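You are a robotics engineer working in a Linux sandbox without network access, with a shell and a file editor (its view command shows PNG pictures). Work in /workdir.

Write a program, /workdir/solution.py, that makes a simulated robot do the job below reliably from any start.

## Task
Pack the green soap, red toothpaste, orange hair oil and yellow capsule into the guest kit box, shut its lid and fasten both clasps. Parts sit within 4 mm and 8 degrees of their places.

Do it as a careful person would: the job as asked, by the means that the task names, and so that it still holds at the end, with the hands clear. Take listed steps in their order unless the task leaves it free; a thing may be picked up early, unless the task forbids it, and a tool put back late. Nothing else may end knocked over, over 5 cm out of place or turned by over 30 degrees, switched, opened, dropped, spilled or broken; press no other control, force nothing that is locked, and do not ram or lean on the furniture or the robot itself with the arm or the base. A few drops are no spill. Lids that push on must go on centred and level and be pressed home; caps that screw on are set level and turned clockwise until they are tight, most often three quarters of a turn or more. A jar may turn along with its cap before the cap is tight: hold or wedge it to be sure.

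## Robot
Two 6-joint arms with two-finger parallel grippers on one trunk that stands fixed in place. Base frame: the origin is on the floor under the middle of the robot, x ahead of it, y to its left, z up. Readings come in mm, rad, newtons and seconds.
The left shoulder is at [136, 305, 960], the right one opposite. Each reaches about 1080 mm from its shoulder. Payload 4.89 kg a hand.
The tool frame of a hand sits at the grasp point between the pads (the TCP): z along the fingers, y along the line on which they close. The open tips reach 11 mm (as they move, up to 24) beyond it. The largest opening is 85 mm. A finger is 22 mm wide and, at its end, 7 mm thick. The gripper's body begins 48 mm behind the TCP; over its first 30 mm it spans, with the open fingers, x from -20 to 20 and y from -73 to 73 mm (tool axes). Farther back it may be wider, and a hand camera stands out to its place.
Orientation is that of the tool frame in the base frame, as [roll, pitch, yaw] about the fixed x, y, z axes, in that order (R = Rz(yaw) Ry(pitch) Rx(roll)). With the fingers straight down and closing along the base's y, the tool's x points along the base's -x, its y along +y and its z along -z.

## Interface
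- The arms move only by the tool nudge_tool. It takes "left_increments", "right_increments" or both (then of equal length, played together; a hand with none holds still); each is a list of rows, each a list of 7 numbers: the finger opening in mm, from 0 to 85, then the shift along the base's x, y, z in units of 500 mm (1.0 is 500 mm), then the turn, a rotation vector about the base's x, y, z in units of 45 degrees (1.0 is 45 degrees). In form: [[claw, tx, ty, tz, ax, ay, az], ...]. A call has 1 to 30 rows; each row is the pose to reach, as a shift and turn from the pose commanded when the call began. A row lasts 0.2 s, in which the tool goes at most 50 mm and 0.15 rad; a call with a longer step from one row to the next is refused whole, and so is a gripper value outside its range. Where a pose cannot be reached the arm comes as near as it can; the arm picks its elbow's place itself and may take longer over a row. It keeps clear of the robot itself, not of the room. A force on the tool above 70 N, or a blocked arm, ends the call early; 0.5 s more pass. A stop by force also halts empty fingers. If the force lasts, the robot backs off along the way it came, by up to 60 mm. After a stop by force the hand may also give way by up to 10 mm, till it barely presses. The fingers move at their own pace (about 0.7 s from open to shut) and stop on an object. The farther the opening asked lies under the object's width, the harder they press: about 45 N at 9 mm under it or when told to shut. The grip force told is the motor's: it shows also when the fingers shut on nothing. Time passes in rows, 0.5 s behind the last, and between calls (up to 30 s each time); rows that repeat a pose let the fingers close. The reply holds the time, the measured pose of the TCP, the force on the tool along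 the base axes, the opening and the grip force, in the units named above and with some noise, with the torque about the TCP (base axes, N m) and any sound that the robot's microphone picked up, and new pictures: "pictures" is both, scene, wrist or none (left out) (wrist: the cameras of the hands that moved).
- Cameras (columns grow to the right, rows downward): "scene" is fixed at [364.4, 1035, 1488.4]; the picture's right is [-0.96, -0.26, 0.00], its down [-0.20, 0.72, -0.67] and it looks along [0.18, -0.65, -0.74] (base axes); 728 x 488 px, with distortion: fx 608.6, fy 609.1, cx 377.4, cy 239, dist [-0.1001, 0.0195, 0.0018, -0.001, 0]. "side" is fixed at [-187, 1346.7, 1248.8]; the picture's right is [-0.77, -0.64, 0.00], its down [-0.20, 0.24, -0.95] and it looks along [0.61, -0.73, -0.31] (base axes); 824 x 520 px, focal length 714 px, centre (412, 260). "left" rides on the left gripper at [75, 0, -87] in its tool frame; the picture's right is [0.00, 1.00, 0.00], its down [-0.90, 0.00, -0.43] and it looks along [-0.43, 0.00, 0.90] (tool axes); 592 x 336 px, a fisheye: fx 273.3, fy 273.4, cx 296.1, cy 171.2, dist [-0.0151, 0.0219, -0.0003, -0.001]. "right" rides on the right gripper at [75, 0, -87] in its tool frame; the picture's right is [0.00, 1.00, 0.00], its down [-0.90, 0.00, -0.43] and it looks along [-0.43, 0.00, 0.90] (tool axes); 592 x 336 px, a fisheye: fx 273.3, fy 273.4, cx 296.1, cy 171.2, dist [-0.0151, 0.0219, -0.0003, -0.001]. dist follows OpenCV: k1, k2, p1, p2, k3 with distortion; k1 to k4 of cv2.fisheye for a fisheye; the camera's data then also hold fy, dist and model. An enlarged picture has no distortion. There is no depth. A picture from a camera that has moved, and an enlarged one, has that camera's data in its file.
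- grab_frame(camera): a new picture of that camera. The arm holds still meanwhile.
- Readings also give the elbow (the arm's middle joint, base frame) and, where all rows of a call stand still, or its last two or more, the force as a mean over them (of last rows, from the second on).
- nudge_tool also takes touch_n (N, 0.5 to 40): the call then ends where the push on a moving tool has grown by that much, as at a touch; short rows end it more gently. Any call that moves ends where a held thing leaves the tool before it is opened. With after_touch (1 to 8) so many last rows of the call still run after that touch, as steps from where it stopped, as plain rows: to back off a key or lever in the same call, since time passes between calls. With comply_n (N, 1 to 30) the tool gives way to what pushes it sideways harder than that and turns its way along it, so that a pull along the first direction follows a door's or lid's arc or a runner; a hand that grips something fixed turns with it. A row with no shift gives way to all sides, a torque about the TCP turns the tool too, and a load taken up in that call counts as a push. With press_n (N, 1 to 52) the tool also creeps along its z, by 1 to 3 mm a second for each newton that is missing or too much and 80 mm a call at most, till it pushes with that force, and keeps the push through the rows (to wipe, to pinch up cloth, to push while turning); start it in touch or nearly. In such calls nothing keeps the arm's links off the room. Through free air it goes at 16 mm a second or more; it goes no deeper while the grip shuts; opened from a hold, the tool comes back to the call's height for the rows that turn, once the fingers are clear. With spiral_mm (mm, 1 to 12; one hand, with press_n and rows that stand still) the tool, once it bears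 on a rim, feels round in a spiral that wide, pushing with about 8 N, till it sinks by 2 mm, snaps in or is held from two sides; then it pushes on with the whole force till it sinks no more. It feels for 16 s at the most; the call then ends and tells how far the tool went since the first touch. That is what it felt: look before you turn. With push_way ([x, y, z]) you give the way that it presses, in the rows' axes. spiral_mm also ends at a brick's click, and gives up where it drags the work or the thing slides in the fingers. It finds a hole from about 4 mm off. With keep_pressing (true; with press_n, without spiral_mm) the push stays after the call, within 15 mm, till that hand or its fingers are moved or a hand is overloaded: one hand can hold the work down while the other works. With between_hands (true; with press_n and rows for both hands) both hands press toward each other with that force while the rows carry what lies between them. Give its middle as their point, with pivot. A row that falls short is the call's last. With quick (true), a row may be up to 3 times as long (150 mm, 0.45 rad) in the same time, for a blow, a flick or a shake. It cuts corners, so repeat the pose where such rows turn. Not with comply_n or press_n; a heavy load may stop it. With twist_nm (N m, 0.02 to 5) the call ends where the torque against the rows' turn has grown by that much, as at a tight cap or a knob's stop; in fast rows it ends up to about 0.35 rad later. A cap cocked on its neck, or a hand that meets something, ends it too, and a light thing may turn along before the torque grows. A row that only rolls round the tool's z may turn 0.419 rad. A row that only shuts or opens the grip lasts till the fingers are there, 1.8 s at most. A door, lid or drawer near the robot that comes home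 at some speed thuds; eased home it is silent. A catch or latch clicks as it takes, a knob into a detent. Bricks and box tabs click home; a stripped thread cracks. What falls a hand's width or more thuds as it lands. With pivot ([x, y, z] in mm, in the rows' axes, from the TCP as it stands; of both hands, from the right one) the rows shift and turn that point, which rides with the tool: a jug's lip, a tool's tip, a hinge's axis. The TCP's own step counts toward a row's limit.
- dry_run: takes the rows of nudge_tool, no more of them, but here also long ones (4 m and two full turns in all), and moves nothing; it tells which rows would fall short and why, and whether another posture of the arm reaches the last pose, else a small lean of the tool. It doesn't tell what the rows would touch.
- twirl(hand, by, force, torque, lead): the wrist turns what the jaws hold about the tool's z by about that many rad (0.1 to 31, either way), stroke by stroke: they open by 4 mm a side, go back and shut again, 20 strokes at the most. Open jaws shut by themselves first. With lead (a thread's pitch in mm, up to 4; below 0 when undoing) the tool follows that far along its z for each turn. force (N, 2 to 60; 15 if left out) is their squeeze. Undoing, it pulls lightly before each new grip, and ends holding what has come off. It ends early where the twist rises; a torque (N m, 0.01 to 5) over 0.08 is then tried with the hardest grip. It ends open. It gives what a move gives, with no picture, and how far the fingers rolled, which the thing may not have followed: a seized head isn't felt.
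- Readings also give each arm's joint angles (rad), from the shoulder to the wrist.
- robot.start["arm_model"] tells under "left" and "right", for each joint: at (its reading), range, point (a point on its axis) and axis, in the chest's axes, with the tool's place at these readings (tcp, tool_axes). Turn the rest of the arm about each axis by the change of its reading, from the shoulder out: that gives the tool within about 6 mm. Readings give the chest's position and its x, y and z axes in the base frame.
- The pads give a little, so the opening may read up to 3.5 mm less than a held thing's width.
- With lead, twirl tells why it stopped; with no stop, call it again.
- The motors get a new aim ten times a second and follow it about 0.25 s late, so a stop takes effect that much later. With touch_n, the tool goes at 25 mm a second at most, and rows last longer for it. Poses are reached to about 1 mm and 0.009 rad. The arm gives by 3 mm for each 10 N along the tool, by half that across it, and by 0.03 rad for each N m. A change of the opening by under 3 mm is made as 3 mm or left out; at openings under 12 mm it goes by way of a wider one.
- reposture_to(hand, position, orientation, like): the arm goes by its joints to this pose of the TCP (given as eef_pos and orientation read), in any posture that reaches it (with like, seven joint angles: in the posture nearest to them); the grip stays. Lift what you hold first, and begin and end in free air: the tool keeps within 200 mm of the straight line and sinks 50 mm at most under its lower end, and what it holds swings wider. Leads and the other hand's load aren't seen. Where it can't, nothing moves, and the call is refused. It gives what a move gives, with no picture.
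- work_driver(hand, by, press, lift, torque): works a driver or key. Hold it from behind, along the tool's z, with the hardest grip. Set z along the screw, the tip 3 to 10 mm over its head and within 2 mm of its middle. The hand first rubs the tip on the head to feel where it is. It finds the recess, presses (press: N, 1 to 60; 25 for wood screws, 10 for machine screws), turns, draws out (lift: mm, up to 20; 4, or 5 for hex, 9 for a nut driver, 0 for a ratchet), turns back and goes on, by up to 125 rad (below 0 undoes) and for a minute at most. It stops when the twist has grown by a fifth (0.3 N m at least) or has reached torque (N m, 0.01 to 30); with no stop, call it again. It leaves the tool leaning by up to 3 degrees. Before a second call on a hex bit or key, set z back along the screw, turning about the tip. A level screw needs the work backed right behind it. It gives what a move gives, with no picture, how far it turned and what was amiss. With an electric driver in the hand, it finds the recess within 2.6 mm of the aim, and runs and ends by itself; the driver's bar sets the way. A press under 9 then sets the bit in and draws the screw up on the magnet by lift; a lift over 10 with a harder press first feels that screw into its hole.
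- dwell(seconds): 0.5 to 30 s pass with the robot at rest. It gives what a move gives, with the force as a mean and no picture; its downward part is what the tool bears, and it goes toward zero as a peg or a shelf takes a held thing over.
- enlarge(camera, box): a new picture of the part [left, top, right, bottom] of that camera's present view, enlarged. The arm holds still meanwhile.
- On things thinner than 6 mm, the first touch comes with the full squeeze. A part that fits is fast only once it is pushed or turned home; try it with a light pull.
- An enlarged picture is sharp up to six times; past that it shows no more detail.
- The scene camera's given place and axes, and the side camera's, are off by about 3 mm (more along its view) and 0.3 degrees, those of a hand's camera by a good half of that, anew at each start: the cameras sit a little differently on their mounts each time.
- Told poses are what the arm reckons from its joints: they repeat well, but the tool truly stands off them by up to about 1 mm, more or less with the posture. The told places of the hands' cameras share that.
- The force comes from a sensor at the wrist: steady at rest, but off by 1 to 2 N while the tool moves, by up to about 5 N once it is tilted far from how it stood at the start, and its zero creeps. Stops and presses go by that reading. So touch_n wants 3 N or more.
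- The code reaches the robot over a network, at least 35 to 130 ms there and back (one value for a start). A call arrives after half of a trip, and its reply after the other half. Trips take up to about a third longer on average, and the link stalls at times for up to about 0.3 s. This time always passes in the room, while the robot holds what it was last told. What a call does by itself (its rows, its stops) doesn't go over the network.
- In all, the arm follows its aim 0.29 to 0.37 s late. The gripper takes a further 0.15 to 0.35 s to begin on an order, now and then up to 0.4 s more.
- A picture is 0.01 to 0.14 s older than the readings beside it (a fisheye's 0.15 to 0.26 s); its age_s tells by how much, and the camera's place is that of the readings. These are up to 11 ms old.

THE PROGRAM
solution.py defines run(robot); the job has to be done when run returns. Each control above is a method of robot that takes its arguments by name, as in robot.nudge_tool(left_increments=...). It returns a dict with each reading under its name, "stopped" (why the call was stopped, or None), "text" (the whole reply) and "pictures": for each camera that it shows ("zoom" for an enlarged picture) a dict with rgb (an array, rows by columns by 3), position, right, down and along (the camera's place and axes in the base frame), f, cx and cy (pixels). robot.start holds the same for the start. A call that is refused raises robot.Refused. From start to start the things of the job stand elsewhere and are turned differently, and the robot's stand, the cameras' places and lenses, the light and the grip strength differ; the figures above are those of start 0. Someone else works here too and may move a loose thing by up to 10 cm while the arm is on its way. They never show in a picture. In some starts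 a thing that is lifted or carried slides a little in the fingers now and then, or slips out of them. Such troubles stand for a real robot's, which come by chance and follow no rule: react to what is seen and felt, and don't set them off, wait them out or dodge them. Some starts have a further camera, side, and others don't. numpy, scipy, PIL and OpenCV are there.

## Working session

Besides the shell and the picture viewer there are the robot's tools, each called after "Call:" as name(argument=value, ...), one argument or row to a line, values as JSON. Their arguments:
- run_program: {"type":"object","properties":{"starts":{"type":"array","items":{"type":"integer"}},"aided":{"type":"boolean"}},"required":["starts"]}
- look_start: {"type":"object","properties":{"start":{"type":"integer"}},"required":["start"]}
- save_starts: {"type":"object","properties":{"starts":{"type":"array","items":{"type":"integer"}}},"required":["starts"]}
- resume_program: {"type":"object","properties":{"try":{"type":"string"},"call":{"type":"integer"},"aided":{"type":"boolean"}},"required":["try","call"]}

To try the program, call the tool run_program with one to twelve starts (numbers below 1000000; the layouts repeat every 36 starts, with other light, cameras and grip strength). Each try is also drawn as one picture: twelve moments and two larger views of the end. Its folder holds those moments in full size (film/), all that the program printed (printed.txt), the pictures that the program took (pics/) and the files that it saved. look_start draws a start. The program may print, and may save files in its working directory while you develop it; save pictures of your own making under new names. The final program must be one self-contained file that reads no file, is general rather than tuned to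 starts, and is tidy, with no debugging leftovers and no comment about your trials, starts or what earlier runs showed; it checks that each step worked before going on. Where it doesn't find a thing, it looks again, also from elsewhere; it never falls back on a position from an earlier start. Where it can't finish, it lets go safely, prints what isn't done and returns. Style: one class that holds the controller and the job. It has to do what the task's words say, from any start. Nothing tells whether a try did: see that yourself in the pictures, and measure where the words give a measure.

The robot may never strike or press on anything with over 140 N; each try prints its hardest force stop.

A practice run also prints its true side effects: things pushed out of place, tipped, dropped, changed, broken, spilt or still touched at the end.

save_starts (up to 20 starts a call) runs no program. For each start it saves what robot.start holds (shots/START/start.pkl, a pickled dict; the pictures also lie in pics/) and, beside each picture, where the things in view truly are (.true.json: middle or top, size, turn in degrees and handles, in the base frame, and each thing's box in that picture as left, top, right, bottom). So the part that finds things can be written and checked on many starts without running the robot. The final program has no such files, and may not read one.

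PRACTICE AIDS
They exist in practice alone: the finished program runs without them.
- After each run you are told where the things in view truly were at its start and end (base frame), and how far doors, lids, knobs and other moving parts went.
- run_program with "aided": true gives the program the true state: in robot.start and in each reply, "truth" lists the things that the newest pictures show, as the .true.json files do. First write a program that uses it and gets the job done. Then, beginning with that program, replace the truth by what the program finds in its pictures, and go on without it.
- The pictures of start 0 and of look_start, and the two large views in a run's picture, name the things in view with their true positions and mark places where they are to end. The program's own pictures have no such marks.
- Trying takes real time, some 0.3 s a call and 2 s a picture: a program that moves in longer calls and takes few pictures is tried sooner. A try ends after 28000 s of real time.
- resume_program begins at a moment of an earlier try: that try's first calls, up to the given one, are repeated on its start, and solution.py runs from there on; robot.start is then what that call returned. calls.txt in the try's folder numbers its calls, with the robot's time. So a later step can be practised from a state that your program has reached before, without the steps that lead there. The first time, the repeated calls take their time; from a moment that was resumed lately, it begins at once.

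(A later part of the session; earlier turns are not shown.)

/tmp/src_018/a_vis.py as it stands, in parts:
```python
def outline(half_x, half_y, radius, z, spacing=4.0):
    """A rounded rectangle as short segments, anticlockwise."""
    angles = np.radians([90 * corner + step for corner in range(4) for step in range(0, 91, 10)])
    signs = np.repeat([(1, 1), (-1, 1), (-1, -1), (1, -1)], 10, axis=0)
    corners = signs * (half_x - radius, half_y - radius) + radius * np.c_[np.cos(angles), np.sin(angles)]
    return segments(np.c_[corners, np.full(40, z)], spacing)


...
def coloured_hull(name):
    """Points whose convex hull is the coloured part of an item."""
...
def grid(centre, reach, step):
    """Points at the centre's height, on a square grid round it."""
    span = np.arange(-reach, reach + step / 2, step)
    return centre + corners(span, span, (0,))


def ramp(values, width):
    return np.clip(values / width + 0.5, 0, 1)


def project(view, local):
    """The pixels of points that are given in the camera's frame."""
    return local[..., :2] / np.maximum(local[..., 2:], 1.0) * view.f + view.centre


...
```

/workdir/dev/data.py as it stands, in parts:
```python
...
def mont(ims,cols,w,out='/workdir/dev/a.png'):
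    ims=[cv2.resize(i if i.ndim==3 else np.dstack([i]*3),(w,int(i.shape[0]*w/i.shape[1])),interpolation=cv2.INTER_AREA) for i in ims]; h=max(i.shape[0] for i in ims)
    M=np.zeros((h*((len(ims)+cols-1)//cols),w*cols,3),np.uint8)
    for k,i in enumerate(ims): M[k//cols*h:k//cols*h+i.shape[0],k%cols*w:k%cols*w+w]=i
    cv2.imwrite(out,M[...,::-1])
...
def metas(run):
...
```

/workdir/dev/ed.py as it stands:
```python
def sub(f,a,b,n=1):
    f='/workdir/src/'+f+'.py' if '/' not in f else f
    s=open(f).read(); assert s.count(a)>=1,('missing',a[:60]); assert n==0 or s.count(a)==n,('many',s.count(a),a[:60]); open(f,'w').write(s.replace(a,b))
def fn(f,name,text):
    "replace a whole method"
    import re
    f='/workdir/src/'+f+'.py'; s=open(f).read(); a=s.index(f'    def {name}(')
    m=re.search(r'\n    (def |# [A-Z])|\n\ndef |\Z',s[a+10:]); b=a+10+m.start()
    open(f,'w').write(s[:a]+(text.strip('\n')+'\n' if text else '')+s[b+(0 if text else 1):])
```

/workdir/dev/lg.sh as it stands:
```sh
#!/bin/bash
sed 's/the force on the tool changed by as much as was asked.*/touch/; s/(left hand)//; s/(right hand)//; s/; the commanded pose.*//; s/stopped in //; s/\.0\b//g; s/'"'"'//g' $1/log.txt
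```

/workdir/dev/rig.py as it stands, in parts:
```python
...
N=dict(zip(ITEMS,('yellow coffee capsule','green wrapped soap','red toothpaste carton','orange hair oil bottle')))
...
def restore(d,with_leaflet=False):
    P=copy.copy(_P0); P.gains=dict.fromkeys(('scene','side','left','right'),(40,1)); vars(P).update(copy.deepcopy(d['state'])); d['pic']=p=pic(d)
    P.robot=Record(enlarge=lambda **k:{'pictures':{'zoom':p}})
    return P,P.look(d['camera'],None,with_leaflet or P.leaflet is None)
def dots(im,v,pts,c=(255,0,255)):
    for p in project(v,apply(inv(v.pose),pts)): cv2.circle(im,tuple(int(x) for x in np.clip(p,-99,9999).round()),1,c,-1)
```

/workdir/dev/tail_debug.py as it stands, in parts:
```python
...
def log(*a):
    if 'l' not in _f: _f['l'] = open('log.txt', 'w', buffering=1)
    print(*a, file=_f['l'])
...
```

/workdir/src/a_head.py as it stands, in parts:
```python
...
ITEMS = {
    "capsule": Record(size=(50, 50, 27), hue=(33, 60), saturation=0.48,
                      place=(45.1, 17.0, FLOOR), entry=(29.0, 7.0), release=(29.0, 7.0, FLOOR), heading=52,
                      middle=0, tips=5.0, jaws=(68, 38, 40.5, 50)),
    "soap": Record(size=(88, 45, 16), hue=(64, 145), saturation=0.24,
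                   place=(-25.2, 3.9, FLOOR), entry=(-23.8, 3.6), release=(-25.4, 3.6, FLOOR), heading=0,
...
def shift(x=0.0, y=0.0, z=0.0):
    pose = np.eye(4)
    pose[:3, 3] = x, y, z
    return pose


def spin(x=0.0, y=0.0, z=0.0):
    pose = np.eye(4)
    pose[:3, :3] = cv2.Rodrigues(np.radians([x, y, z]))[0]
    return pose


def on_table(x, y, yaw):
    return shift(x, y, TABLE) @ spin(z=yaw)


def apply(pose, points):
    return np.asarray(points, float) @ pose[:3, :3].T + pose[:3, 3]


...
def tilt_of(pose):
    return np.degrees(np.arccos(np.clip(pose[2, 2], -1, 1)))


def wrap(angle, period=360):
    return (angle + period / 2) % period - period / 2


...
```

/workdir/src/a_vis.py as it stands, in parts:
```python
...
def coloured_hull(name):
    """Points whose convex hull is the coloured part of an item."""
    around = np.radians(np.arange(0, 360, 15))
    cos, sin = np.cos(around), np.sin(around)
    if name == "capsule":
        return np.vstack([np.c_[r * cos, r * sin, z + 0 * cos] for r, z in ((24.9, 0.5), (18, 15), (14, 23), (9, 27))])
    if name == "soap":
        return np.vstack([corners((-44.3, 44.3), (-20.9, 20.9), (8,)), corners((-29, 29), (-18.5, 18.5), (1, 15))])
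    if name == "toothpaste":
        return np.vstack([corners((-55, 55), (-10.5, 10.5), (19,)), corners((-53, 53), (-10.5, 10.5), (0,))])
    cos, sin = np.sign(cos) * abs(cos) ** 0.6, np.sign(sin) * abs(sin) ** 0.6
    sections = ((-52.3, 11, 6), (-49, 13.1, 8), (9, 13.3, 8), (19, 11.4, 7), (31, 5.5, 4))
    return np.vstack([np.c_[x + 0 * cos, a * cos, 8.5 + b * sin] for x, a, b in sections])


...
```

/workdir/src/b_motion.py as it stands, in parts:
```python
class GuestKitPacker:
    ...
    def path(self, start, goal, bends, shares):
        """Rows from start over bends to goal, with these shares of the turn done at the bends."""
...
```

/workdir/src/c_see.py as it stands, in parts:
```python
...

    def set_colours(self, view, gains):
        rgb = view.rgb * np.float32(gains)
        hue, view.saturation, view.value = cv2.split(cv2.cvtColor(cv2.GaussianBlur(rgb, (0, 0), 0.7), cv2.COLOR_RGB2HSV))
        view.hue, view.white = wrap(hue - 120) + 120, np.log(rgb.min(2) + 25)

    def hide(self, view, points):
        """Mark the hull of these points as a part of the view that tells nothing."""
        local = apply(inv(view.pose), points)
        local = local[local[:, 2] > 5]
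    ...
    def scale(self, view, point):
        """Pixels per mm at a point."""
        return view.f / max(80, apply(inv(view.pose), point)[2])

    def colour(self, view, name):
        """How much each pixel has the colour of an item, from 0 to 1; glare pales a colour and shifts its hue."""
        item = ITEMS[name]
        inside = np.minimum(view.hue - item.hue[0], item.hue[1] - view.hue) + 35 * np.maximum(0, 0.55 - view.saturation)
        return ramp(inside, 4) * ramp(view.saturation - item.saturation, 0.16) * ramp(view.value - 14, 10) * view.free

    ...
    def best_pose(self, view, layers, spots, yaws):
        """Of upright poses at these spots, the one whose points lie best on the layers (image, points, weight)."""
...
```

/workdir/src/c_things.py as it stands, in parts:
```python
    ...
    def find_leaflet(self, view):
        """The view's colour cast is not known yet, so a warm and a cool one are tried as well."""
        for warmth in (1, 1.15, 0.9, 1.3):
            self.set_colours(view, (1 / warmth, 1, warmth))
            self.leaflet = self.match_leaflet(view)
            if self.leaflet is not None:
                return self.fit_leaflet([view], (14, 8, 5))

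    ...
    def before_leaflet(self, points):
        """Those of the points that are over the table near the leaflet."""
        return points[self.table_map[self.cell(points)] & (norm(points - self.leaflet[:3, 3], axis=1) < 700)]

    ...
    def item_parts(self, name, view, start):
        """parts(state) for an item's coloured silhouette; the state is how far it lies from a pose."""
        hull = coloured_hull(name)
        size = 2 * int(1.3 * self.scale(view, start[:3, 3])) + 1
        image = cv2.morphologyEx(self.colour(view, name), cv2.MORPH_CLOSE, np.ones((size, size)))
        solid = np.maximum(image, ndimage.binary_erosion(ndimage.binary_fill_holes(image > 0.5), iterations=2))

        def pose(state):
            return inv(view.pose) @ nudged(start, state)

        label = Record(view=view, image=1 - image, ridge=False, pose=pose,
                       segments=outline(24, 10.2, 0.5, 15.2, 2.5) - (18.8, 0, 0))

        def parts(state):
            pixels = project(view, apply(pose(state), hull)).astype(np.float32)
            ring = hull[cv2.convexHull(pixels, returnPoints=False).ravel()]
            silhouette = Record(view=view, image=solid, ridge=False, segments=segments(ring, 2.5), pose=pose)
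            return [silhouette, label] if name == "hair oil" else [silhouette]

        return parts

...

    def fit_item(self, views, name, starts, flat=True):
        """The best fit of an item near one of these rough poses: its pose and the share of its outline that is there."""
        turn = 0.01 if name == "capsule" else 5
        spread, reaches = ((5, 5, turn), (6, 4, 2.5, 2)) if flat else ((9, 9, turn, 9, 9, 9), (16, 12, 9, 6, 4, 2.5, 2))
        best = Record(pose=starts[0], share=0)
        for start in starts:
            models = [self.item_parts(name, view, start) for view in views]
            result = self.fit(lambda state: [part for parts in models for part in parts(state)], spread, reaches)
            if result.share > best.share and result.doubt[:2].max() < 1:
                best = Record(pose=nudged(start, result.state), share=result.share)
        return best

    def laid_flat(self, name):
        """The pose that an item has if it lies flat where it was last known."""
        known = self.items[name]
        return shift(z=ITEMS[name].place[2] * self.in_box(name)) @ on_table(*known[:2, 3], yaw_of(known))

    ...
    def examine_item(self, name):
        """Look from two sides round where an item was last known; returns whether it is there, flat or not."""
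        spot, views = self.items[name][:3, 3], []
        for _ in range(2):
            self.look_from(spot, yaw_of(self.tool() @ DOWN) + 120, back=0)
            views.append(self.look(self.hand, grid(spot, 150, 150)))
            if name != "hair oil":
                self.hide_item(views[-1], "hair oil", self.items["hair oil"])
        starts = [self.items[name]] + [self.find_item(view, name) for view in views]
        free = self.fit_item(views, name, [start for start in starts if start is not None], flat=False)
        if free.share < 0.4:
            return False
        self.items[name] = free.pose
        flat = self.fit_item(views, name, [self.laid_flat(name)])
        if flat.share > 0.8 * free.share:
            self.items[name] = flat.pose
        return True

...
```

```bash
cd /workdir; for s in 142 143; do echo == $s; dev/lg.sh runs/021_start$s | cut -c1-190 | sed -n '/pack capsule/,$p' | head -75; done
```

```text
== 142
pack capsule l t 64
DROP capsule [51.4  9.8 42. ] 58
  !! travel the held thing left the tool # 12
let_go l t 81
review l t 84
survey l t 84
  #13 survey leaflet [830.  18.] -134 [ 2.5  1.9 -0.1]
search_item capsule l t 93
  #16 examine 0.59 [60.8  9.7 35.8] 98 tilt 11
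  #16 examine 0.38 [65.9 11.5 17. ] 98 tilt 0 T [51.7 13.3 31. ] 101 45
  #16 box [669.9 156.1] -99 lid 124 (E[-1.3 -0.8  0.1] lid 125.1) c[14.2 -5.2 19.1  0. ](T[ 5.3 -4.4 -4.5] tilt 45)
search_item capsule l t 107
  #18 examine 0.99 [50.8 12.8 28.5] 96 tilt 48
  #18 examine 0.23 [56.5 18.6 17. ] 96 tilt 0 T [51.7 13.3 31. ] 101 45
pack capsule l t 117
relocate capsule l t 117
     126.6 err [ 0.2  0.7 -3.8] F [ 0.7 -1.7  0.9] w 68 row 6 : touch
     127.8 err [-0.4 -1.4 -0.7] F [-0.1  0.   3.1] w 68.8
put_aside l t 131
     138.2 err [-0.5 -0.1 -5.3] F [-0.4  0.4  1.4] w 40.8 row 11 : touch
     139.4 err [-0.4 -0.2 -5.3] F [-0.1  0.2  1.2] w 40.8 row 3 : touch
  #19 box [670.7 150.3] -99 lid 124 (E[-1.4 -1.   0.4] lid 125.3)
pack capsule l t 145
     164.6 err [ 1.  -0.2 -0.8] F [-0.7 -0.6  1.9] w 40.4 row 5 : touch
  #22 box [670.9 150.4] -99 lid 124 (E[-1.5 -0.8  0.4] lid 125.3) c[-15.9  -9.7   0.    0. ](T[-17.1 -10.    0.5] tilt 0)
adjust capsule l t 170
  #24 box [671. 150.] -99 lid 124 (E[-1.2 -0.7  0.5] lid 125.3) c[0.4 0.7 0.  0. ](T[-0.6  0.7  0.5] tilt 0)
pack soap l t 184
     191.9 err [-0.5 -0.7  1.4] F [-0.1 -0.4  1. ] w 65.2
DROP soap [-58.9  -4.6  42. ] 1
  !! travel the held thing left the tool # 25
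let_go l t 204
review l t 208
survey l t 208
  #26 survey leaflet [830.  18.] -134 [ 2.5  1.9 -0.1]
search_item soap l t 217
  #29 examine 0.82 [-17.9  -7.5  11.5] 3 tilt 2
  #29 examine 0.82 [-17.9  -7.5  11.5] 3 tilt 0 T [-17.8  -6.7  12. ] 4 0
  #29 box [670.9 150.4] -99 lid 124 (E[-0.5 -0.6  0.3] lid 125.4) s[  7.3 -11.4   0.    3.4](T[  6.9 -11.3   0.5] tilt 0)
search_item soap l t 231
  #31 examine 0.78 [-17.8  -7.3  11.5] 4 tilt 1
  #31 examine 0.74 [-17.5  -7.3  11.5] 4 tilt 0 T [-17.8  -6.7  12. ] 4 0
adjust soap l t 242
slide_item soap -3.592390210651402 l t 242
  #32 box [670.9 150.2] -99 lid 124 (E[-0.3 -0.6  0.3] lid 125.4) s[-0.5 -0.   0.  -0.2](T[-0.9 -0.4  0.5] tilt 0)
pack toothpaste l t 261
DROP toothpaste [-148.9   26.3   42.2] -145
  !! travel the held thing left the tool # 34
let_go l t 280
review l t 284
survey l t 284
  #35 survey leaflet [830.  18.] -134 [ 2.5  1.9 -0.1]
  #36 box [671.1 150.4] -99 lid 124.5 (E[-0.5 -0.5  0.3] lid 125.4)
search_item toothpaste l t 292
  #38 examine 1 [-147.8   24.4    8.6] -144 tilt 6
  #38 examine 0.8 [-148.    25.1    9.5] -144 tilt 0 T [-148.2   25.9    9. ] 36 0
pack toothpaste l t 306
  #41 box [670.6 150.3] -99 lid 124.5 (E[-0.4 -1.   0.2] lid 125.4) t[ 0.  -0.3  0.   0.7](T[ 0.7 -0.6  0.5] tilt 0)
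pack hair oil l t 331
DROP hair oil [ -8.1 -24.4  42. ] -5
  !! travel the held thing left the tool # 42
let_go l t 352
review l t 355
survey l t 355
  #42 survey leaflet [830.  18.] -134 [ 2.5  1.9 -0.1]
search_item toothpaste l t 357
  #45 examine 1 [ -7.9 -30.   13.6] -180 tilt 12
  #45 examine 0.72 [ -7.8 -28.2  13. ] 180 tilt 0 T [ -7.1 -31.4  13. ] 1 0
  #45 box [671.  150.2] -99 lid 124.5 (E[-0.4 -0.6  0.3] lid 125.5) t[-0.1  3.3  0.8  0.3](T[ 0.7 -0.6  0.5] tilt 0) h[  8.1 -21.2   0.   -6.2](T[  9.1 -21.1   3.5] tilt 0)
search_item hair oil l t 367
  #47 examine 0.83 [ -9.1 -25.9  32.4] -7 tilt 5
  #47 examine 0.71 [ -8.9 -25.   28. ] -6 tilt 0 T [ -8.2 -24.5  31. ] -6 0
adjust toothpaste l t 381
slide_item toothpaste -0.31291574328557203 l t 381
search_item hair oil l t 399
== 143
pack capsule l t 88
DROP capsule [-112.8   30.2   42.3] 9
  !! travel the held thing left the tool # 14
let_go l t 107
review l t 110
survey l t 110
  #15 survey leaflet [788.  73.] -135 [2.8 2.7 0.1]
  #16 box [621.3  53.1] 9 lid 124.5 (E[-0.4  0.7 -0.3] lid 125.4)
search_item capsule l t 119
  #18 examine 0.91 [-103.3   74.2   12.6] -9 tilt 7
  #18 examine 0.8 [-101.1   73.9   13.5] -9 tilt 0 T [-101.2   74.1   13. ] 83 0
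pack capsule l t 133
relocate capsule l t 133
put_aside l t 146
  #20 box [621.3  53.2] 9 lid 124 (E[-0.4  0.8 -0.2] lid 125.4)
pack capsule l t 157
  #22 load [ 0.5 -0.2 -0.  -4.2] 1.02 [ 0.7  0.  -3.9] 0
     176.5 err [-0.6  0.  -3.5] F [0.5 0.1 0.9] w 40.6 row 5 : touch
     177.7 err [-0.5  0.  -3.5] F [ 0.8 -0.1  1. ] w 40.6 row 2 : touch
     178.9 err [-0.6  0.1 -3.5] F [0.6 0.1 0.8] w 40.6 row 2 : touch
  #23 box [620.8  53.1] 9 lid 124 (E[-0.8  0.7 -0.2] lid 125.5) c[-15.5 -10.3   0.    0. ](T[-16.4  -9.9   0.5] tilt 0)
adjust capsule l t 184
  #25 box [621.   53.2] 9 lid 124 (E[-0.7  0.8 -0.3] lid 125.5) c[-0.4  0.4  0.   0. ](T[-0.5  0.8  0.5] tilt 0)
pack soap l t 198
DROP soap [ 94.7 -14.6  42.3] -146
  !! travel the held thing left the tool # 27
let_go l t 221
review l t 224
survey l t 224
  #28 survey leaflet [788.  73.] -135 [2.8 2.7 0.1]
  #29 box [619.6  53.3] 8 lid 124.5 (E[-0.   0.9 -0.6] lid 125.6)
search_item soap l t 235
  #31 examine 0.66 [121.9 -14.6   7.2] -140 tilt 1
  #31 examine 0.65 [121.7 -14.7   8. ] -140 tilt 0 T [122.6 -14.5   8. ] -139 0
pack soap l t 248
relocate soap l t 248
make_room soap l t 248
slide_item soap l t 248
search_item soap l t 269
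  #33 examine 0.76 [120.5  20.3   8. ] -140 tilt 2
  #33 examine 0.77 [120.5  20.2   8. ] -140 tilt 0 T [120.7  20.2   8. ] -139 0
  #34 box [619.   53.3] 8 lid 124 (E[ 0.3  0.8 -0.6] lid 125.7)
pack soap l t 286
relocate soap l t 286
put_aside l t 299
  #36 box [618.9  53.2] 8 lid 125 (E[0.2 0.7 0.4] lid 125.7)
pack soap l t 310
     330.1 err [ 0.1  0.4 -5.3] F [1.1 0.6 0.9] w 43.3 row 5 : touch
     331.2 err [ 0.   0.7 -5.3] F [0.2 0.  1.1] w 43.3 row 2 : touch
     332.4 err [ 0.   0.7 -5.3] F [0.6 0.5 1. ] w 43.3 row 3 : touch
  !! pack the hand met something on its way down # 38
let_go l t 332
put_aside l t 334
     339.7 err [-0.2 -0.1 -6. ] F [0.  0.7 1.2] w 43.3 row 11 : touch
     340.9 err [-0.2 -0.  -6. ] F [0.1 0.8 0.7] w 43.3 row 3 : touch
review l t 344
survey l t 344
  #39 survey leaflet [788.  73.] -135 [2.8 2.7 0.1]
  #40 box [618.6  53.3] 8 lid 125 (E[-0.1  0.8  0.3] lid 125.7)
pack soap l t 357
  #44 box [618.8  53.1] 8 lid 124.5 (E[0.1 0.6 0.3] lid 125.7) s[-1.3 -0.3  0.  -0.7](T[-1.3  0.3  0.5] tilt 0)
pack toothpaste l t 387
DROP toothpaste [ -3.9 -28.5  42. ] -180
  !! travel the held thing left the tool # 45
let_go l t 408
review l t 411
survey l t 411
  #46 survey leaflet [788.  73.] -135 [2.8 2.7 0.1]
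search_item toothpaste l t 423
  #49 examine 0.79 [ -3.6 -31.3  14.8] 180 tilt 11
  #49 examine 0.63 [ -3.8 -32.7  13. ] 180 tilt 0 T [ -3.3 -32.4  13. ] 0 0
  #49 box [618.6  53.5] 8 lid 125 (E[-0.1  1.   0.3] lid 125.9) t[ 4.3  1.9  2.  -0. ](T[4.8 0.1 0.5] tilt 0)
search_item toothpaste l t 437
  #51 examine 0.78 [ -4.2 -31.2  14. ] 180 tilt 11
  #51 examine 0.77 [ -4.1 -32.4  13. ] 180 tilt 0 T [ -3.3 -32.4  13. ] 0 0
```

```bash
cd /workdir/dev; cat sh.py; python sh.py 3 520 '021_start140#25,26,32' '021_start141#19,20,23' -r; cd ..; dev/lg.sh runs/021_start142 | cut -c1-190 | sed -n '/pack capsule/,$p' | sed -n 75,90p;  dev/lg.sh runs/021_start143 | cut -c1-190 | sed -n '/pack capsule/,$p' | sed -n 75,110p
```

```text
"sh.py cols width run#k,k,k ... : pictures with the state that the program held before looking"
from rig import *
ims=[]; raw='-r' in sys.argv
for a in sys.argv[3:]:
    if a=='-r': continue
    run,ks=a.split('#'); M=metas(run)
    for k in ks.split(','):
        d=M[int(k)]; P,v=restore(d); im=d['pic']['rgb'].copy()
        if not raw:
            if P.box is not None:
                for l in BODY_LINES: dots(im,v,apply(P.box,outline(*l,8)[:,0]))
            for n,p in P.items.items():
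                if P.held and P.held.name==n: p=P.tool()@P.held.pose
                l,b,h=ITEMS[n].size; dots(im,v,apply(p,outline(l/2,b/2,24 if n=='capsule' else 1,h/2,8)[:,0]),(0,255,255))
            if P.leaflet is not None: dots(im,v,apply(P.leaflet@spin(x=60)@shift(y=157),outline(210,150.5,1,0,12)[:,0]),(255,0,0))
        cv2.putText(im,f"{run[-9:]}#{k} {d['tag']}",(5,22),0,.7,(255,255,0),2); ims.append(im)
mont(ims,int(sys.argv[1]),int(sys.argv[2]))
search_item hair oil l t 399
  #50 examine 0.91 [ -8.6 -26.7  33.5] -6 tilt 2
  #50 examine 0.74 [ -9.  -27.7  28. ] -6 tilt 0 T [ -8.2 -26.8  31. ] -7 0
search_item toothpaste l t 413
  #52 examine 0 [ -7.8 -33.4  13.6] -180 tilt 12
  #52 examine_item FALSE
survey [toothpaste] l t 424
  #54 survey leaflet [830.  18.] -134 [ 2.5  1.9 -0.1]
  #56 examine 0 [-28.2 -28.9   9.5] 3 tilt 0
  #56 examine_item FALSE
  !! search_item it is not clear how the toothpaste lies # 56
let_go l t 444
review l t 447
survey l t 447
  #56 survey leaflet [830.  18.] -134 [ 2.5  1.9 -0.1]
search_item toothpaste l t 449
  #51 examine 0.77 [ -4.1 -32.4  13. ] 180 tilt 0 T [ -3.3 -32.4  13. ] 0 0
adjust toothpaste l t 447
slide_item toothpaste 0.1345756969394074 l t 447
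  #52 box [618.7  53.3] 8 lid 125 (E[0.  0.8 0.2] lid 125.9) t[ 0.3  0.   0.  -0.2](T[-0.1  0.7  0.5] tilt 0)
pack hair oil l t 469
DROP hair oil [-15.4  -5.5  42. ] 0
  !! travel the held thing left the tool # 54
let_go l t 491
review l t 494
survey l t 494
  #54 survey leaflet [788.  73.] -135 [2.8 2.7 0.1]
search_item hair oil l t 496
  #57 examine 0.8 [-11.4  -3.7  28.5] -10 tilt 0
  #57 examine 0.8 [-11.5  -3.6  28. ] -10 tilt 0 T [-11.1  -3.7  28. ] -10 0
  #57 box [618.5  53.3] 8 lid 125 (E[-0.2  0.9  0.2] lid 125.9) h[  6.    0.4   0.  -10. ](T[6.2 1.1 0.5] tilt 0)
search_item hair oil l t 510
  #59 examine 0.84 [-11.   -4.1  29.7] -10 tilt 1
  #59 examine 0.78 [-10.6  -3.9  28. ] -10 tilt 0 T [-11.1  -3.7  28. ] -10 0
adjust hair oil l t 521
slide_item hair oil 10.290727596103011 l t 521
search_item hair oil l t 539
  #62 examine 0.9 [-17.3  -0.5  29.9] 0 tilt 2
  #62 examine 0.89 [-17.6  -1.   28. ] 0 tilt 0 T [-16.8  -1.5  28. ] 1 0
  #62 box [618.4  52.9] 8 lid 124.5 (E[-0.3  0.4  0.3] lid 126) h[-0.1  3.   0.  -0. ](T[0.4 2.9 0.5] tilt 0)
adjust hair oil l t 553
slide_item hair oil 0.04503742955841972 l t 553
  #63 box [618.6  52.8] 8 lid 124.5 (E[-0.1  0.3  0.3] lid 126.1) h[-0.2 -0.   0.   0.2](T[-0.  -0.1  0.5] tilt 0)
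swing -42 65 l t 572
  #65 box [616.9  53.8] 9 lid 65.5 (E[-0.8  0.4 -0.2] lid 65.8)
swing 42 0 l t 592
  #67 box [617.2  54.4] 8 lid 0 (E[-0.5 -0.  -0.5] lid -0)
fasten 42 l t 616
     click 63 2
fasten -42 l t 637
     click 63 1
  #70 box [618.2  53.3] 8 lid 0 (E[ 0.5  0.8 -0.6] lid -0)
```

View /workdir/dev/a.png

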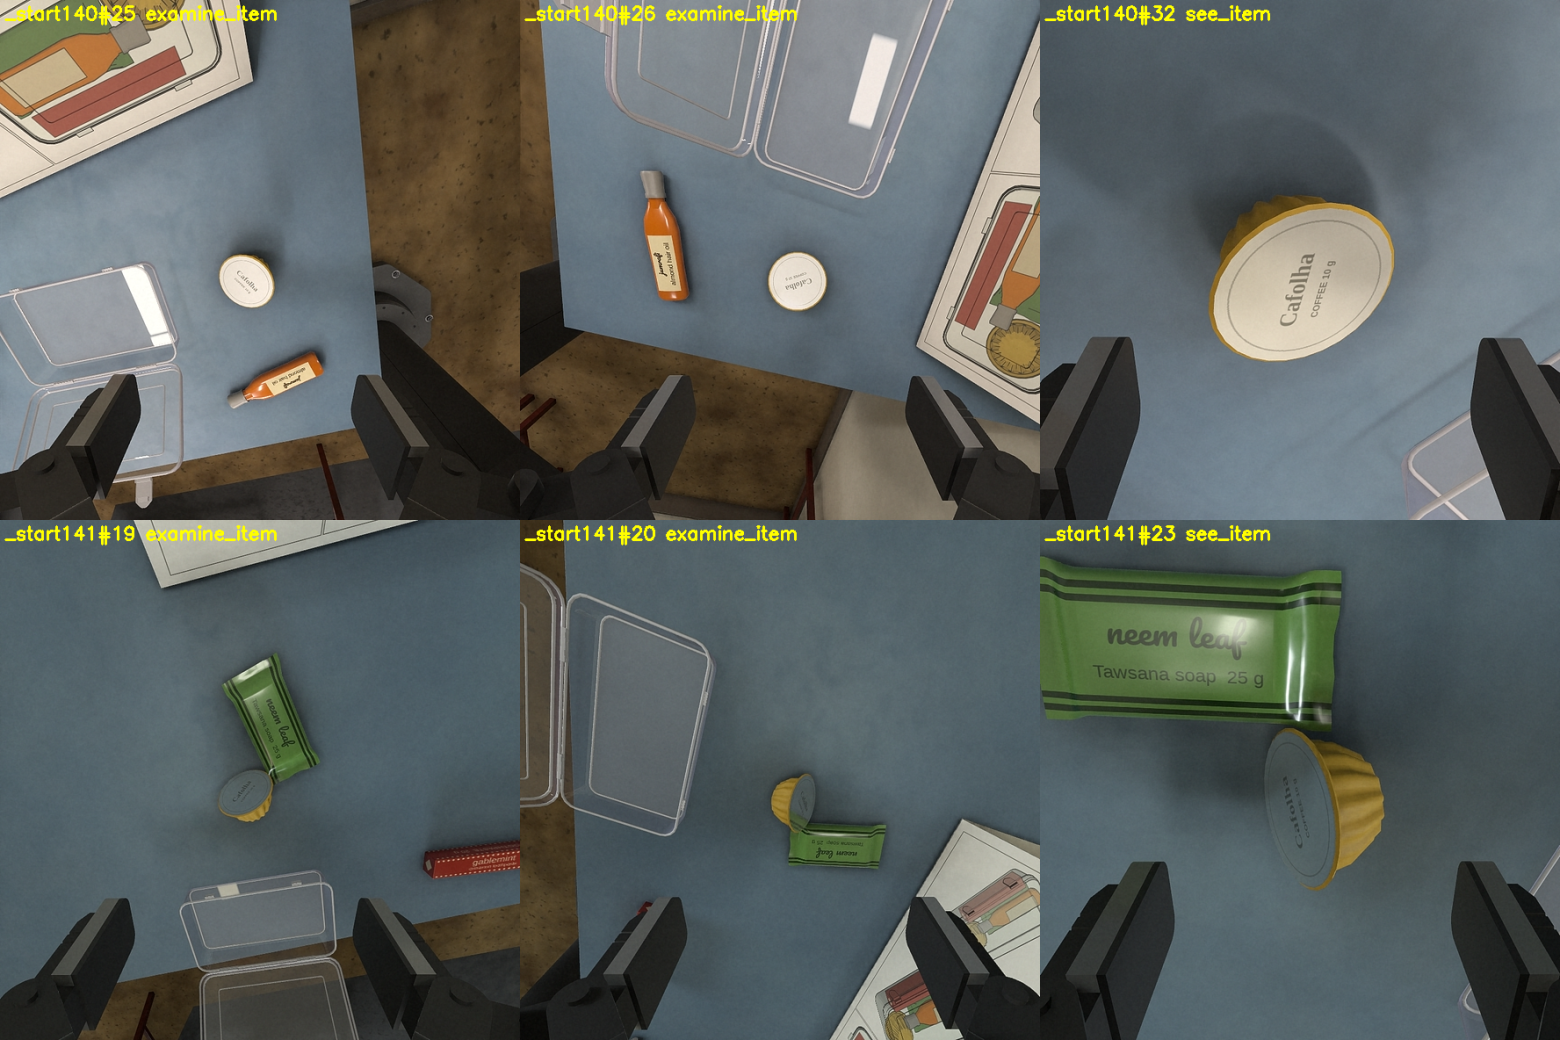

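```bash
cd /workdir/dev; cat rig.py; cat ed.py; cat t14.py
```

```text
import sys,time; sys.path.insert(0,'/workdir/dev')
from data import *
exec(''.join(open(f'/workdir/src/{n}.py').read() for n in 'a_head a_vis b_motion c_see c_fit c_things d_job'.split()))
np.set_printoptions(precision=1,suppress=True,linewidth=200)
N=dict(zip(ITEMS,('yellow coffee capsule','green wrapped soap','red toothpaste carton','orange hair oil bottle')))
def new(start=None): return GuestKitPacker(Record(start=start or pickle.load(open('/workdir/shots/0/start.pkl','rb'))))
def mk(P,d): P.readings=d['readings']; return P.view_of(d['camera'],d['pic'])
def tbox(T): b=T['guest kit box']; return on_table(*b['centre'][:2],b['yaw'])@shift(y=1.5)
def titem(T,k): t=T[N[k]]; return shift(z=t['foot_top_z'][0]-740)@on_table(*t['centre'][:2],t['yaw'])
def tleaf(T): t=T['leaflet']; return on_table(*t['centre'][:2],t['yaw'])@shift(y=-103)
def err(A,B,per=360):
    if A is None: return None
    D=inv(B)@A; return np.r_[D[:2,3],wrap(yaw_of(D),per)]
PER={'capsule':1e-6,'soap':180,'toothpaste':180,'hair oil':360}
import copy
_P0=new()
def restore(d,with_leaflet=False):
    P=copy.copy(_P0); P.gains=dict.fromkeys(('scene','side','left','right'),(40,1)); vars(P).update(copy.deepcopy(d['state'])); d['pic']=p=pic(d)
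    P.robot=Record(enlarge=lambda **k:{'pictures':{'zoom':p}})
    return P,P.look(d['camera'],None,with_leaflet or P.leaflet is None)
def dots(im,v,pts,c=(255,0,255)):
    for p in project(v,apply(inv(v.pose),pts)): cv2.circle(im,tuple(int(x) for x in np.clip(p,-99,9999).round()),1,c,-1)
def sub(f,a,b,n=1):
    f='/workdir/src/'+f+'.py' if '/' not in f else f
    s=open(f).read(); assert s.count(a)>=1,('missing',a[:60]); assert n==0 or s.count(a)==n,('many',s.count(a),a[:60]); open(f,'w').write(s.replace(a,b))
def fn(f,name,text):
    "replace a whole method"
    import re
    f='/workdir/src/'+f+'.py'; s=open(f).read(); a=s.index(f'    def {name}(')
    m=re.search(r'\n    (def |# [A-Z])|\n\ndef |\Z',s[a+10:]); b=a+10+m.start()
    open(f,'w').write(s[:a]+(text.strip('\n')+'\n' if text else '')+s[b+(0 if text else 1):])
from rig import *
ims=[]
for a in sys.argv[2:]:
  run,ks=a.split('#'); M=metas(run)
  for k in ks.split(','):
    d=M[int(k)]; P,v=restore(d); ims+= [d['pic']['rgb'],(P.colour(v,sys.argv[1])*255).astype(np.uint8),(v.saturation*255).astype(np.uint8)]
mont(ims,3,520)
```

```bash
cd /workdir/dev; cat data.py | head -30; python t14.py capsule '021_start140#25,26' '021_start141#19'
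```

```text
import pickle,glob,cv2,numpy as np
def load(f):
    d=pickle.load(open(f,'rb')); d['pic']['rgb']=cv2.imdecode(d['pic']['rgb'],1); d['file']=f; return d
def views(tag=None,runs='01[45]*'):
    for f in sorted(glob.glob(f'/workdir/runs/{runs}/v*.pkl')):
        if 'start74' in f and int(f[-7:-4])>8: continue
        d=pickle.load(open(f,'rb'))
        if tag is None or d['tag'].startswith(tag): yield load(f)
def mont(ims,cols,w,out='/workdir/dev/a.png'):
    ims=[cv2.resize(i if i.ndim==3 else np.dstack([i]*3),(w,int(i.shape[0]*w/i.shape[1])),interpolation=cv2.INTER_AREA) for i in ims]; h=max(i.shape[0] for i in ims)
    M=np.zeros((h*((len(ims)+cols-1)//cols),w*cols,3),np.uint8)
    for k,i in enumerate(ims): M[k//cols*h:k//cols*h+i.shape[0],k%cols*w:k%cols*w+w]=i
    cv2.imwrite(out,M[...,::-1])
import json
def metas(run):
    "stored state + picture of each look of a debug run"
    run=run if run.startswith('/') else '/workdir/runs/'+run
    pics=sorted(glob.glob(run+'/pics/*_zoom.png'),key=lambda f:int(f.split('/')[-1].split('_')[0])); out=[]
    try: f=open(run+'/meta.pkl','rb')
    except FileNotFoundError: return out
    for k,p in enumerate(pics):
        try: d=pickle.load(f)
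        except EOFError: break
        d['png']=p; d['file']=f"{run.split('/')[-1]}#{k}"; out.append(d)
    return out
def pic(d):
    p=json.load(open(d['png'][:-3]+'json')); p['rgb']=cv2.imread(d['png'])[...,::-1].copy(); return p
def allmetas(tag,runs='*'):
    for r in sorted(glob.glob('/workdir/runs/'+runs)):
        for d in metas(r):
```

View /workdir/dev/a.png

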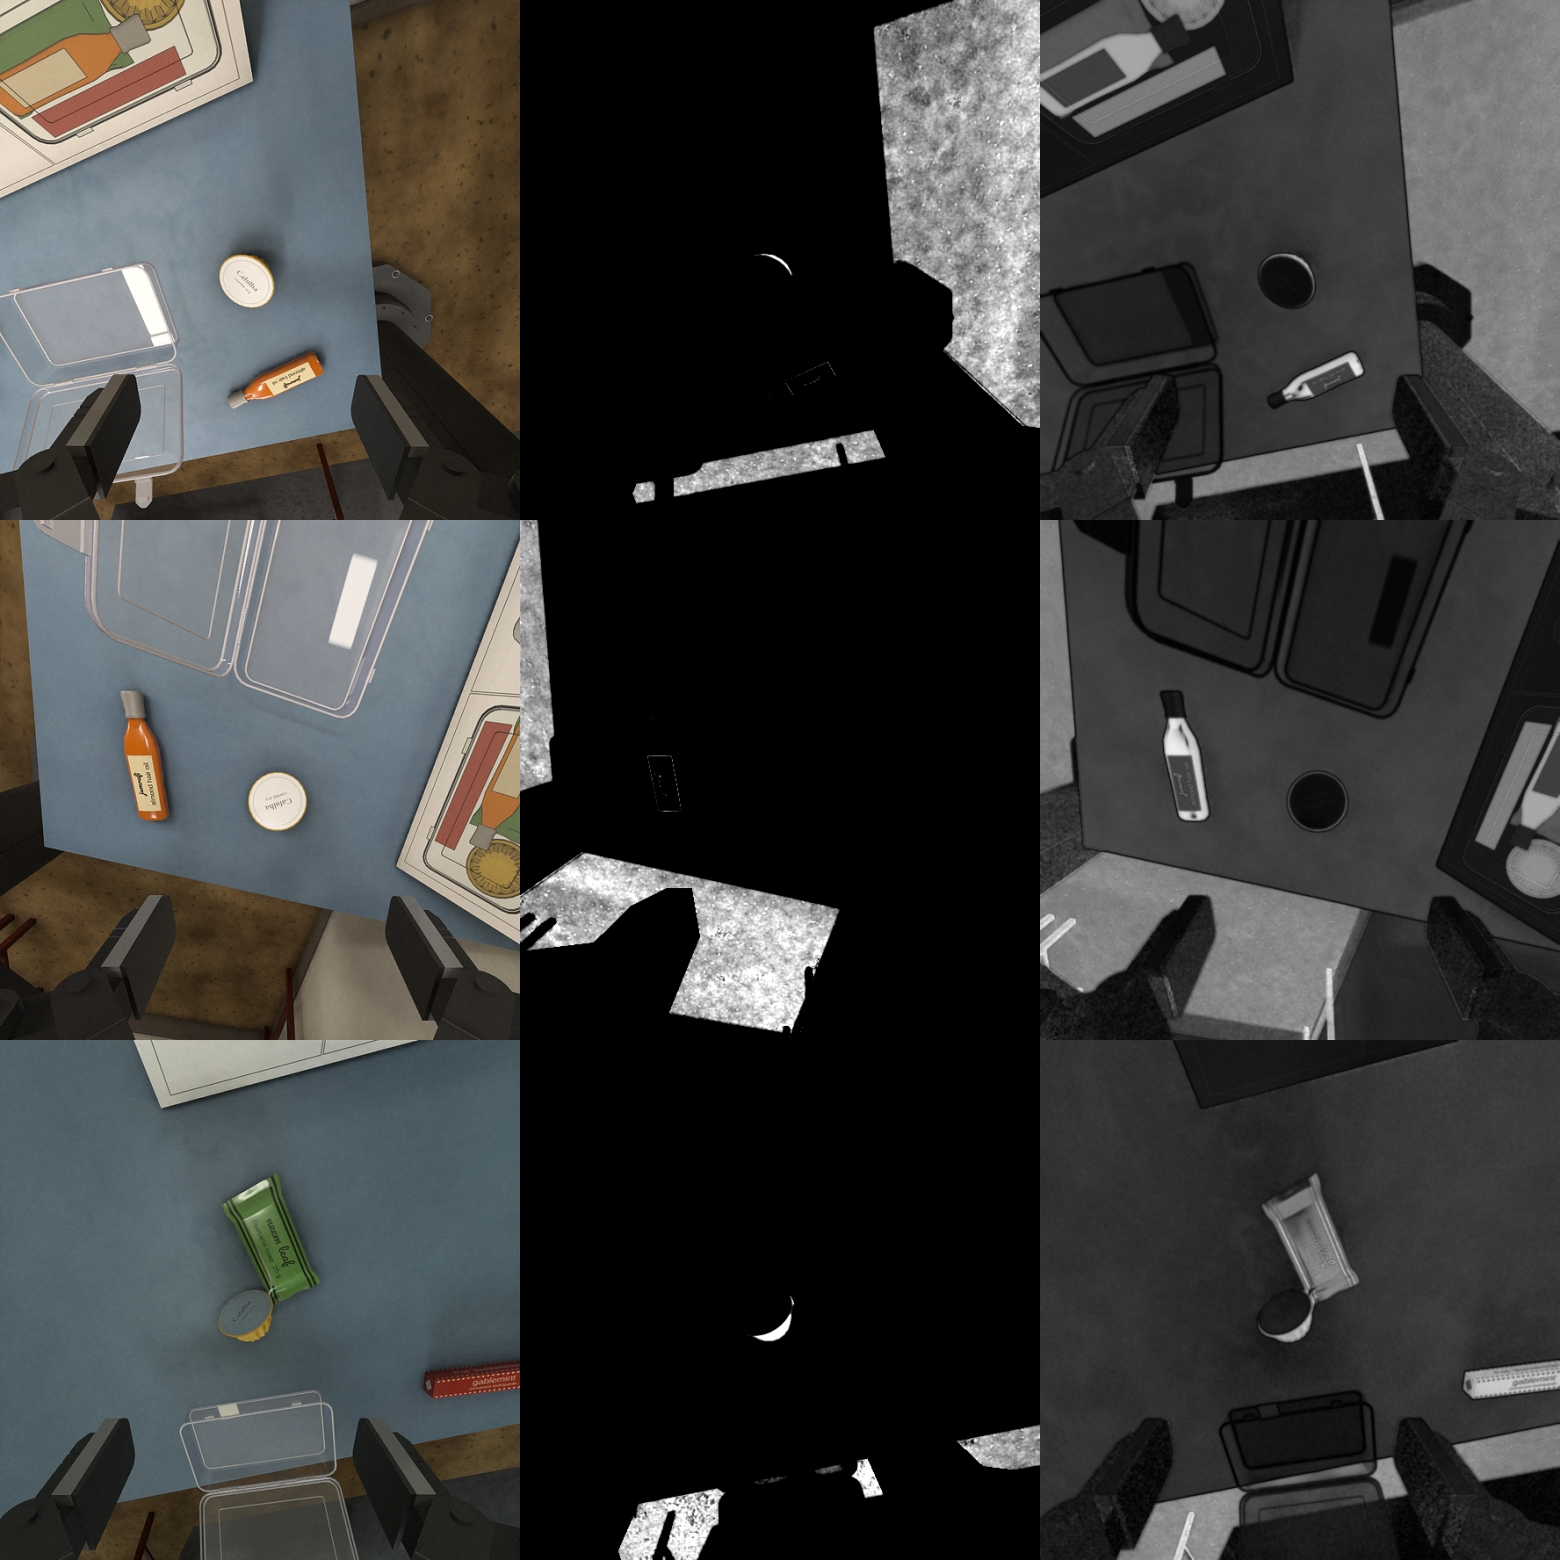

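```bash
cd /workdir; rm -rf /tmp/src_021; cp -r src /tmp/src_021; cat > /tmp/e.py <<'EOF'
import sys; sys.path.insert(0,'dev')
from ed import *
fn('c_see','set_colours','''
    def set_colours(self, view, gains):
        rgb = view.rgb * np.float32(gains)
        smooth = cv2.GaussianBlur(rgb, (0, 0), 0.7)
        hue, view.saturation, view.value = cv2.split(cv2.cvtColor(smooth, cv2.COLOR_RGB2HSV))
        view.hue, view.white = wrap(hue - 120) + 120, np.log(rgb.min(2) + 25)
        view.warm = ramp(np.log((rgb[..., 0] + 25) / (rgb[..., 2] + 25)) - 0.05, 0.45) * view.free
''')
sub('c_things','''        image = cv2.morphologyEx(self.colour(view, name), cv2.MORPH_CLOSE, np.ones((size, size)))
''','''        image = view.warm if tilt_of(start) > 90 else self.colour(view, name)
        image = cv2.morphologyEx(image, cv2.MORPH_CLOSE, np.ones((size, size)))
''')
sub('c_things','''    def fit_item(self''','''    def match_overturned(self, view):
        """The likeliest poses of a capsule that lies on its side or on its dome, by the ring of its brim."""
        spots = self.before_leaflet(grid(self.laid_flat("capsule")[:3, 3], 120, 3))
        edges = cv2.morphologyEx(view.warm, cv2.MORPH_GRADIENT, np.ones((3, 3)))
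        image = cv2.GaussianBlur(np.minimum(edges, 0.6), (0, 0), 1.5 * self.scale(view, spots.mean(0)))
        brim = outline(24, 24, 24, 0, 6)[:, 0]
        return [self.best_pose(view, [(image, apply(rest, brim), 1)], spots, yaws)[0] @ rest
                for rest, yaws in ((ON_SIDE, range(0, 180, 15)), (ON_SIDE, range(180, 360, 15)), (ON_DOME, (0,)))]

    def fit_item(self''')
sub('a_head','''def on_table(''','''ON_SIDE = shift(z=22) @ spin(y=118)
ON_DOME = shift(z=27) @ spin(y=180)


def on_table(''')
sub('c_things','''        free = self.fit_item(views''','''        if name == "capsule":
            starts += [start for view in views for start in self.match_overturned(view)]
        free = self.fit_item(views''')
EOF
python /tmp/e.py; cat > dev/t18.py <<'EOF'
"replay examine_item"
from rig import *
ims=[]
for r in sorted(glob.glob('/workdir/runs/'+sys.argv[1])):
    M=metas(r); L=open(r+'/log.txt').read().split('\n'); name=None; seen=set()
    for l in L:
        if l.startswith('search_item'): name=[n for n in ITEMS if n in l][0]
        if ' examine ' not in l or name not in sys.argv[2]: continue
        k=int(l.split()[0][1:])
        if k in seen or len(seen)>=int(sys.argv[3]): continue
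        seen.add(k)
        (P0,v0),(P,v1)=restore(M[k-1]),restore(M[k]); V=[v0,v1]; it=iter(V)
        P.look_from=lambda *a,**k:None; P.look=lambda *a,**k:next(it); out=[]
        f0=P.fit_item
        def f(*a,**k): r=f0(*a,**k); out.append(round(float(r.share),2)); return r
        P.fit_item=f; t=time.time(); ok=P.examine_item(name); p=P.items[name]; T=M[k]['truth'].get(N[name])
        print(M[k]['file'],name,ok,out,'tilt',round(tilt_of(p)),p[:3,2],*(['E',apply(p,(0,0,ITEMS[name].size[2]/2))-T['centre'],T.get('tilt')] if T else []),round(time.time()-t,1))
        for v,d in zip(V,M[k-1:k+1]):
            im=d['pic']['rgb'].copy(); dots(im,v,apply(p,coloured_hull(name)[::2])); c=np.clip(project(v,apply(inv(v.pose),p[:3,3])),100,np.array(im.shape[1::-1])-100).astype(int); ims.append(im[c[1]-100:c[1]+100,c[0]-100:c[0]+100])
mont(ims[:32],8,200)
EOF
cd dev; python t18.py '021*' capsule 6
```

```text
021_start140#20 capsule True [0.76, 0.0] tilt 159 [-0.2 -0.3 -0.9] E [0.  0.6 1.3] 155 1.2
021_start140#26 capsule True [0.81, 0.12] tilt 162 [-0.2 -0.3 -1. ] E [0.5 0.7 1.9] 155 1.1
021_start140#34 capsule True [0.76, 0.12] tilt 162 [-0.2 -0.2 -1. ] E [0.6 0.3 0.4] 155 1.2
021_start140#40 capsule True [0.73, 0.12] tilt 162 [-0.2 -0.2 -1. ] E [0.6 0.4 0.7] 155 1.2
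021_start140#48 capsule True [0.81, 0.12] tilt 162 [-0.2 -0.2 -1. ] E [0.6 0.3 0.8] 155 1.2
021_start140#54 capsule True [0.79, 0.12] tilt 161 [-0.2 -0.3 -0.9] E [0.6 0.7 2.2] 155 1.3
021_start141#17 capsule True [0.55, 0.19] tilt 112 [-0.7  0.6 -0.4] E [-0.5  0.3  0.6] 118 1.4
021_start141#20 capsule True [0.48, 0.19] tilt 120 [-0.7  0.5 -0.5] E [-0.3  0.3  2.3] 118 1.5
021_start141#29 capsule True [0.51, 0.24] tilt 16 [-0.3 -0.1  1. ] E [ 4.8 -8.9  8.4] 118 1.5
021_start141#31 capsule True [0.48, 0.19] tilt 117 [-0.7  0.5 -0.5] E [-0.3 -0.2  2.8] 118 1.5
021_start141#34 capsule True [0.48, 0.21] tilt 120 [-0.7  0.5 -0.5] E [0.3 0.3 0.7] 118 1.4
021_start141#43 capsule True [0.6, 0.25] tilt 114 [-0.7  0.5 -0.4] E [0.2 0.5 0. ] 118 1.4
021_start142#16 capsule True [0.59, 0.38] tilt 11 [-0.2 -0.1  1. ] E [-4.9 -8.4  4.8] 45 1.4
021_start142#18 capsule True [0.99, 0.23] tilt 48 [0.1 0.7 0.7] E [-0.3  1.  -2.5] 45 1.7
021_start143#18 capsule True [0.91, 0.8] tilt 0 [0. 0. 1.] E [ 0.1 -0.2  0.5] 0 1.6
```

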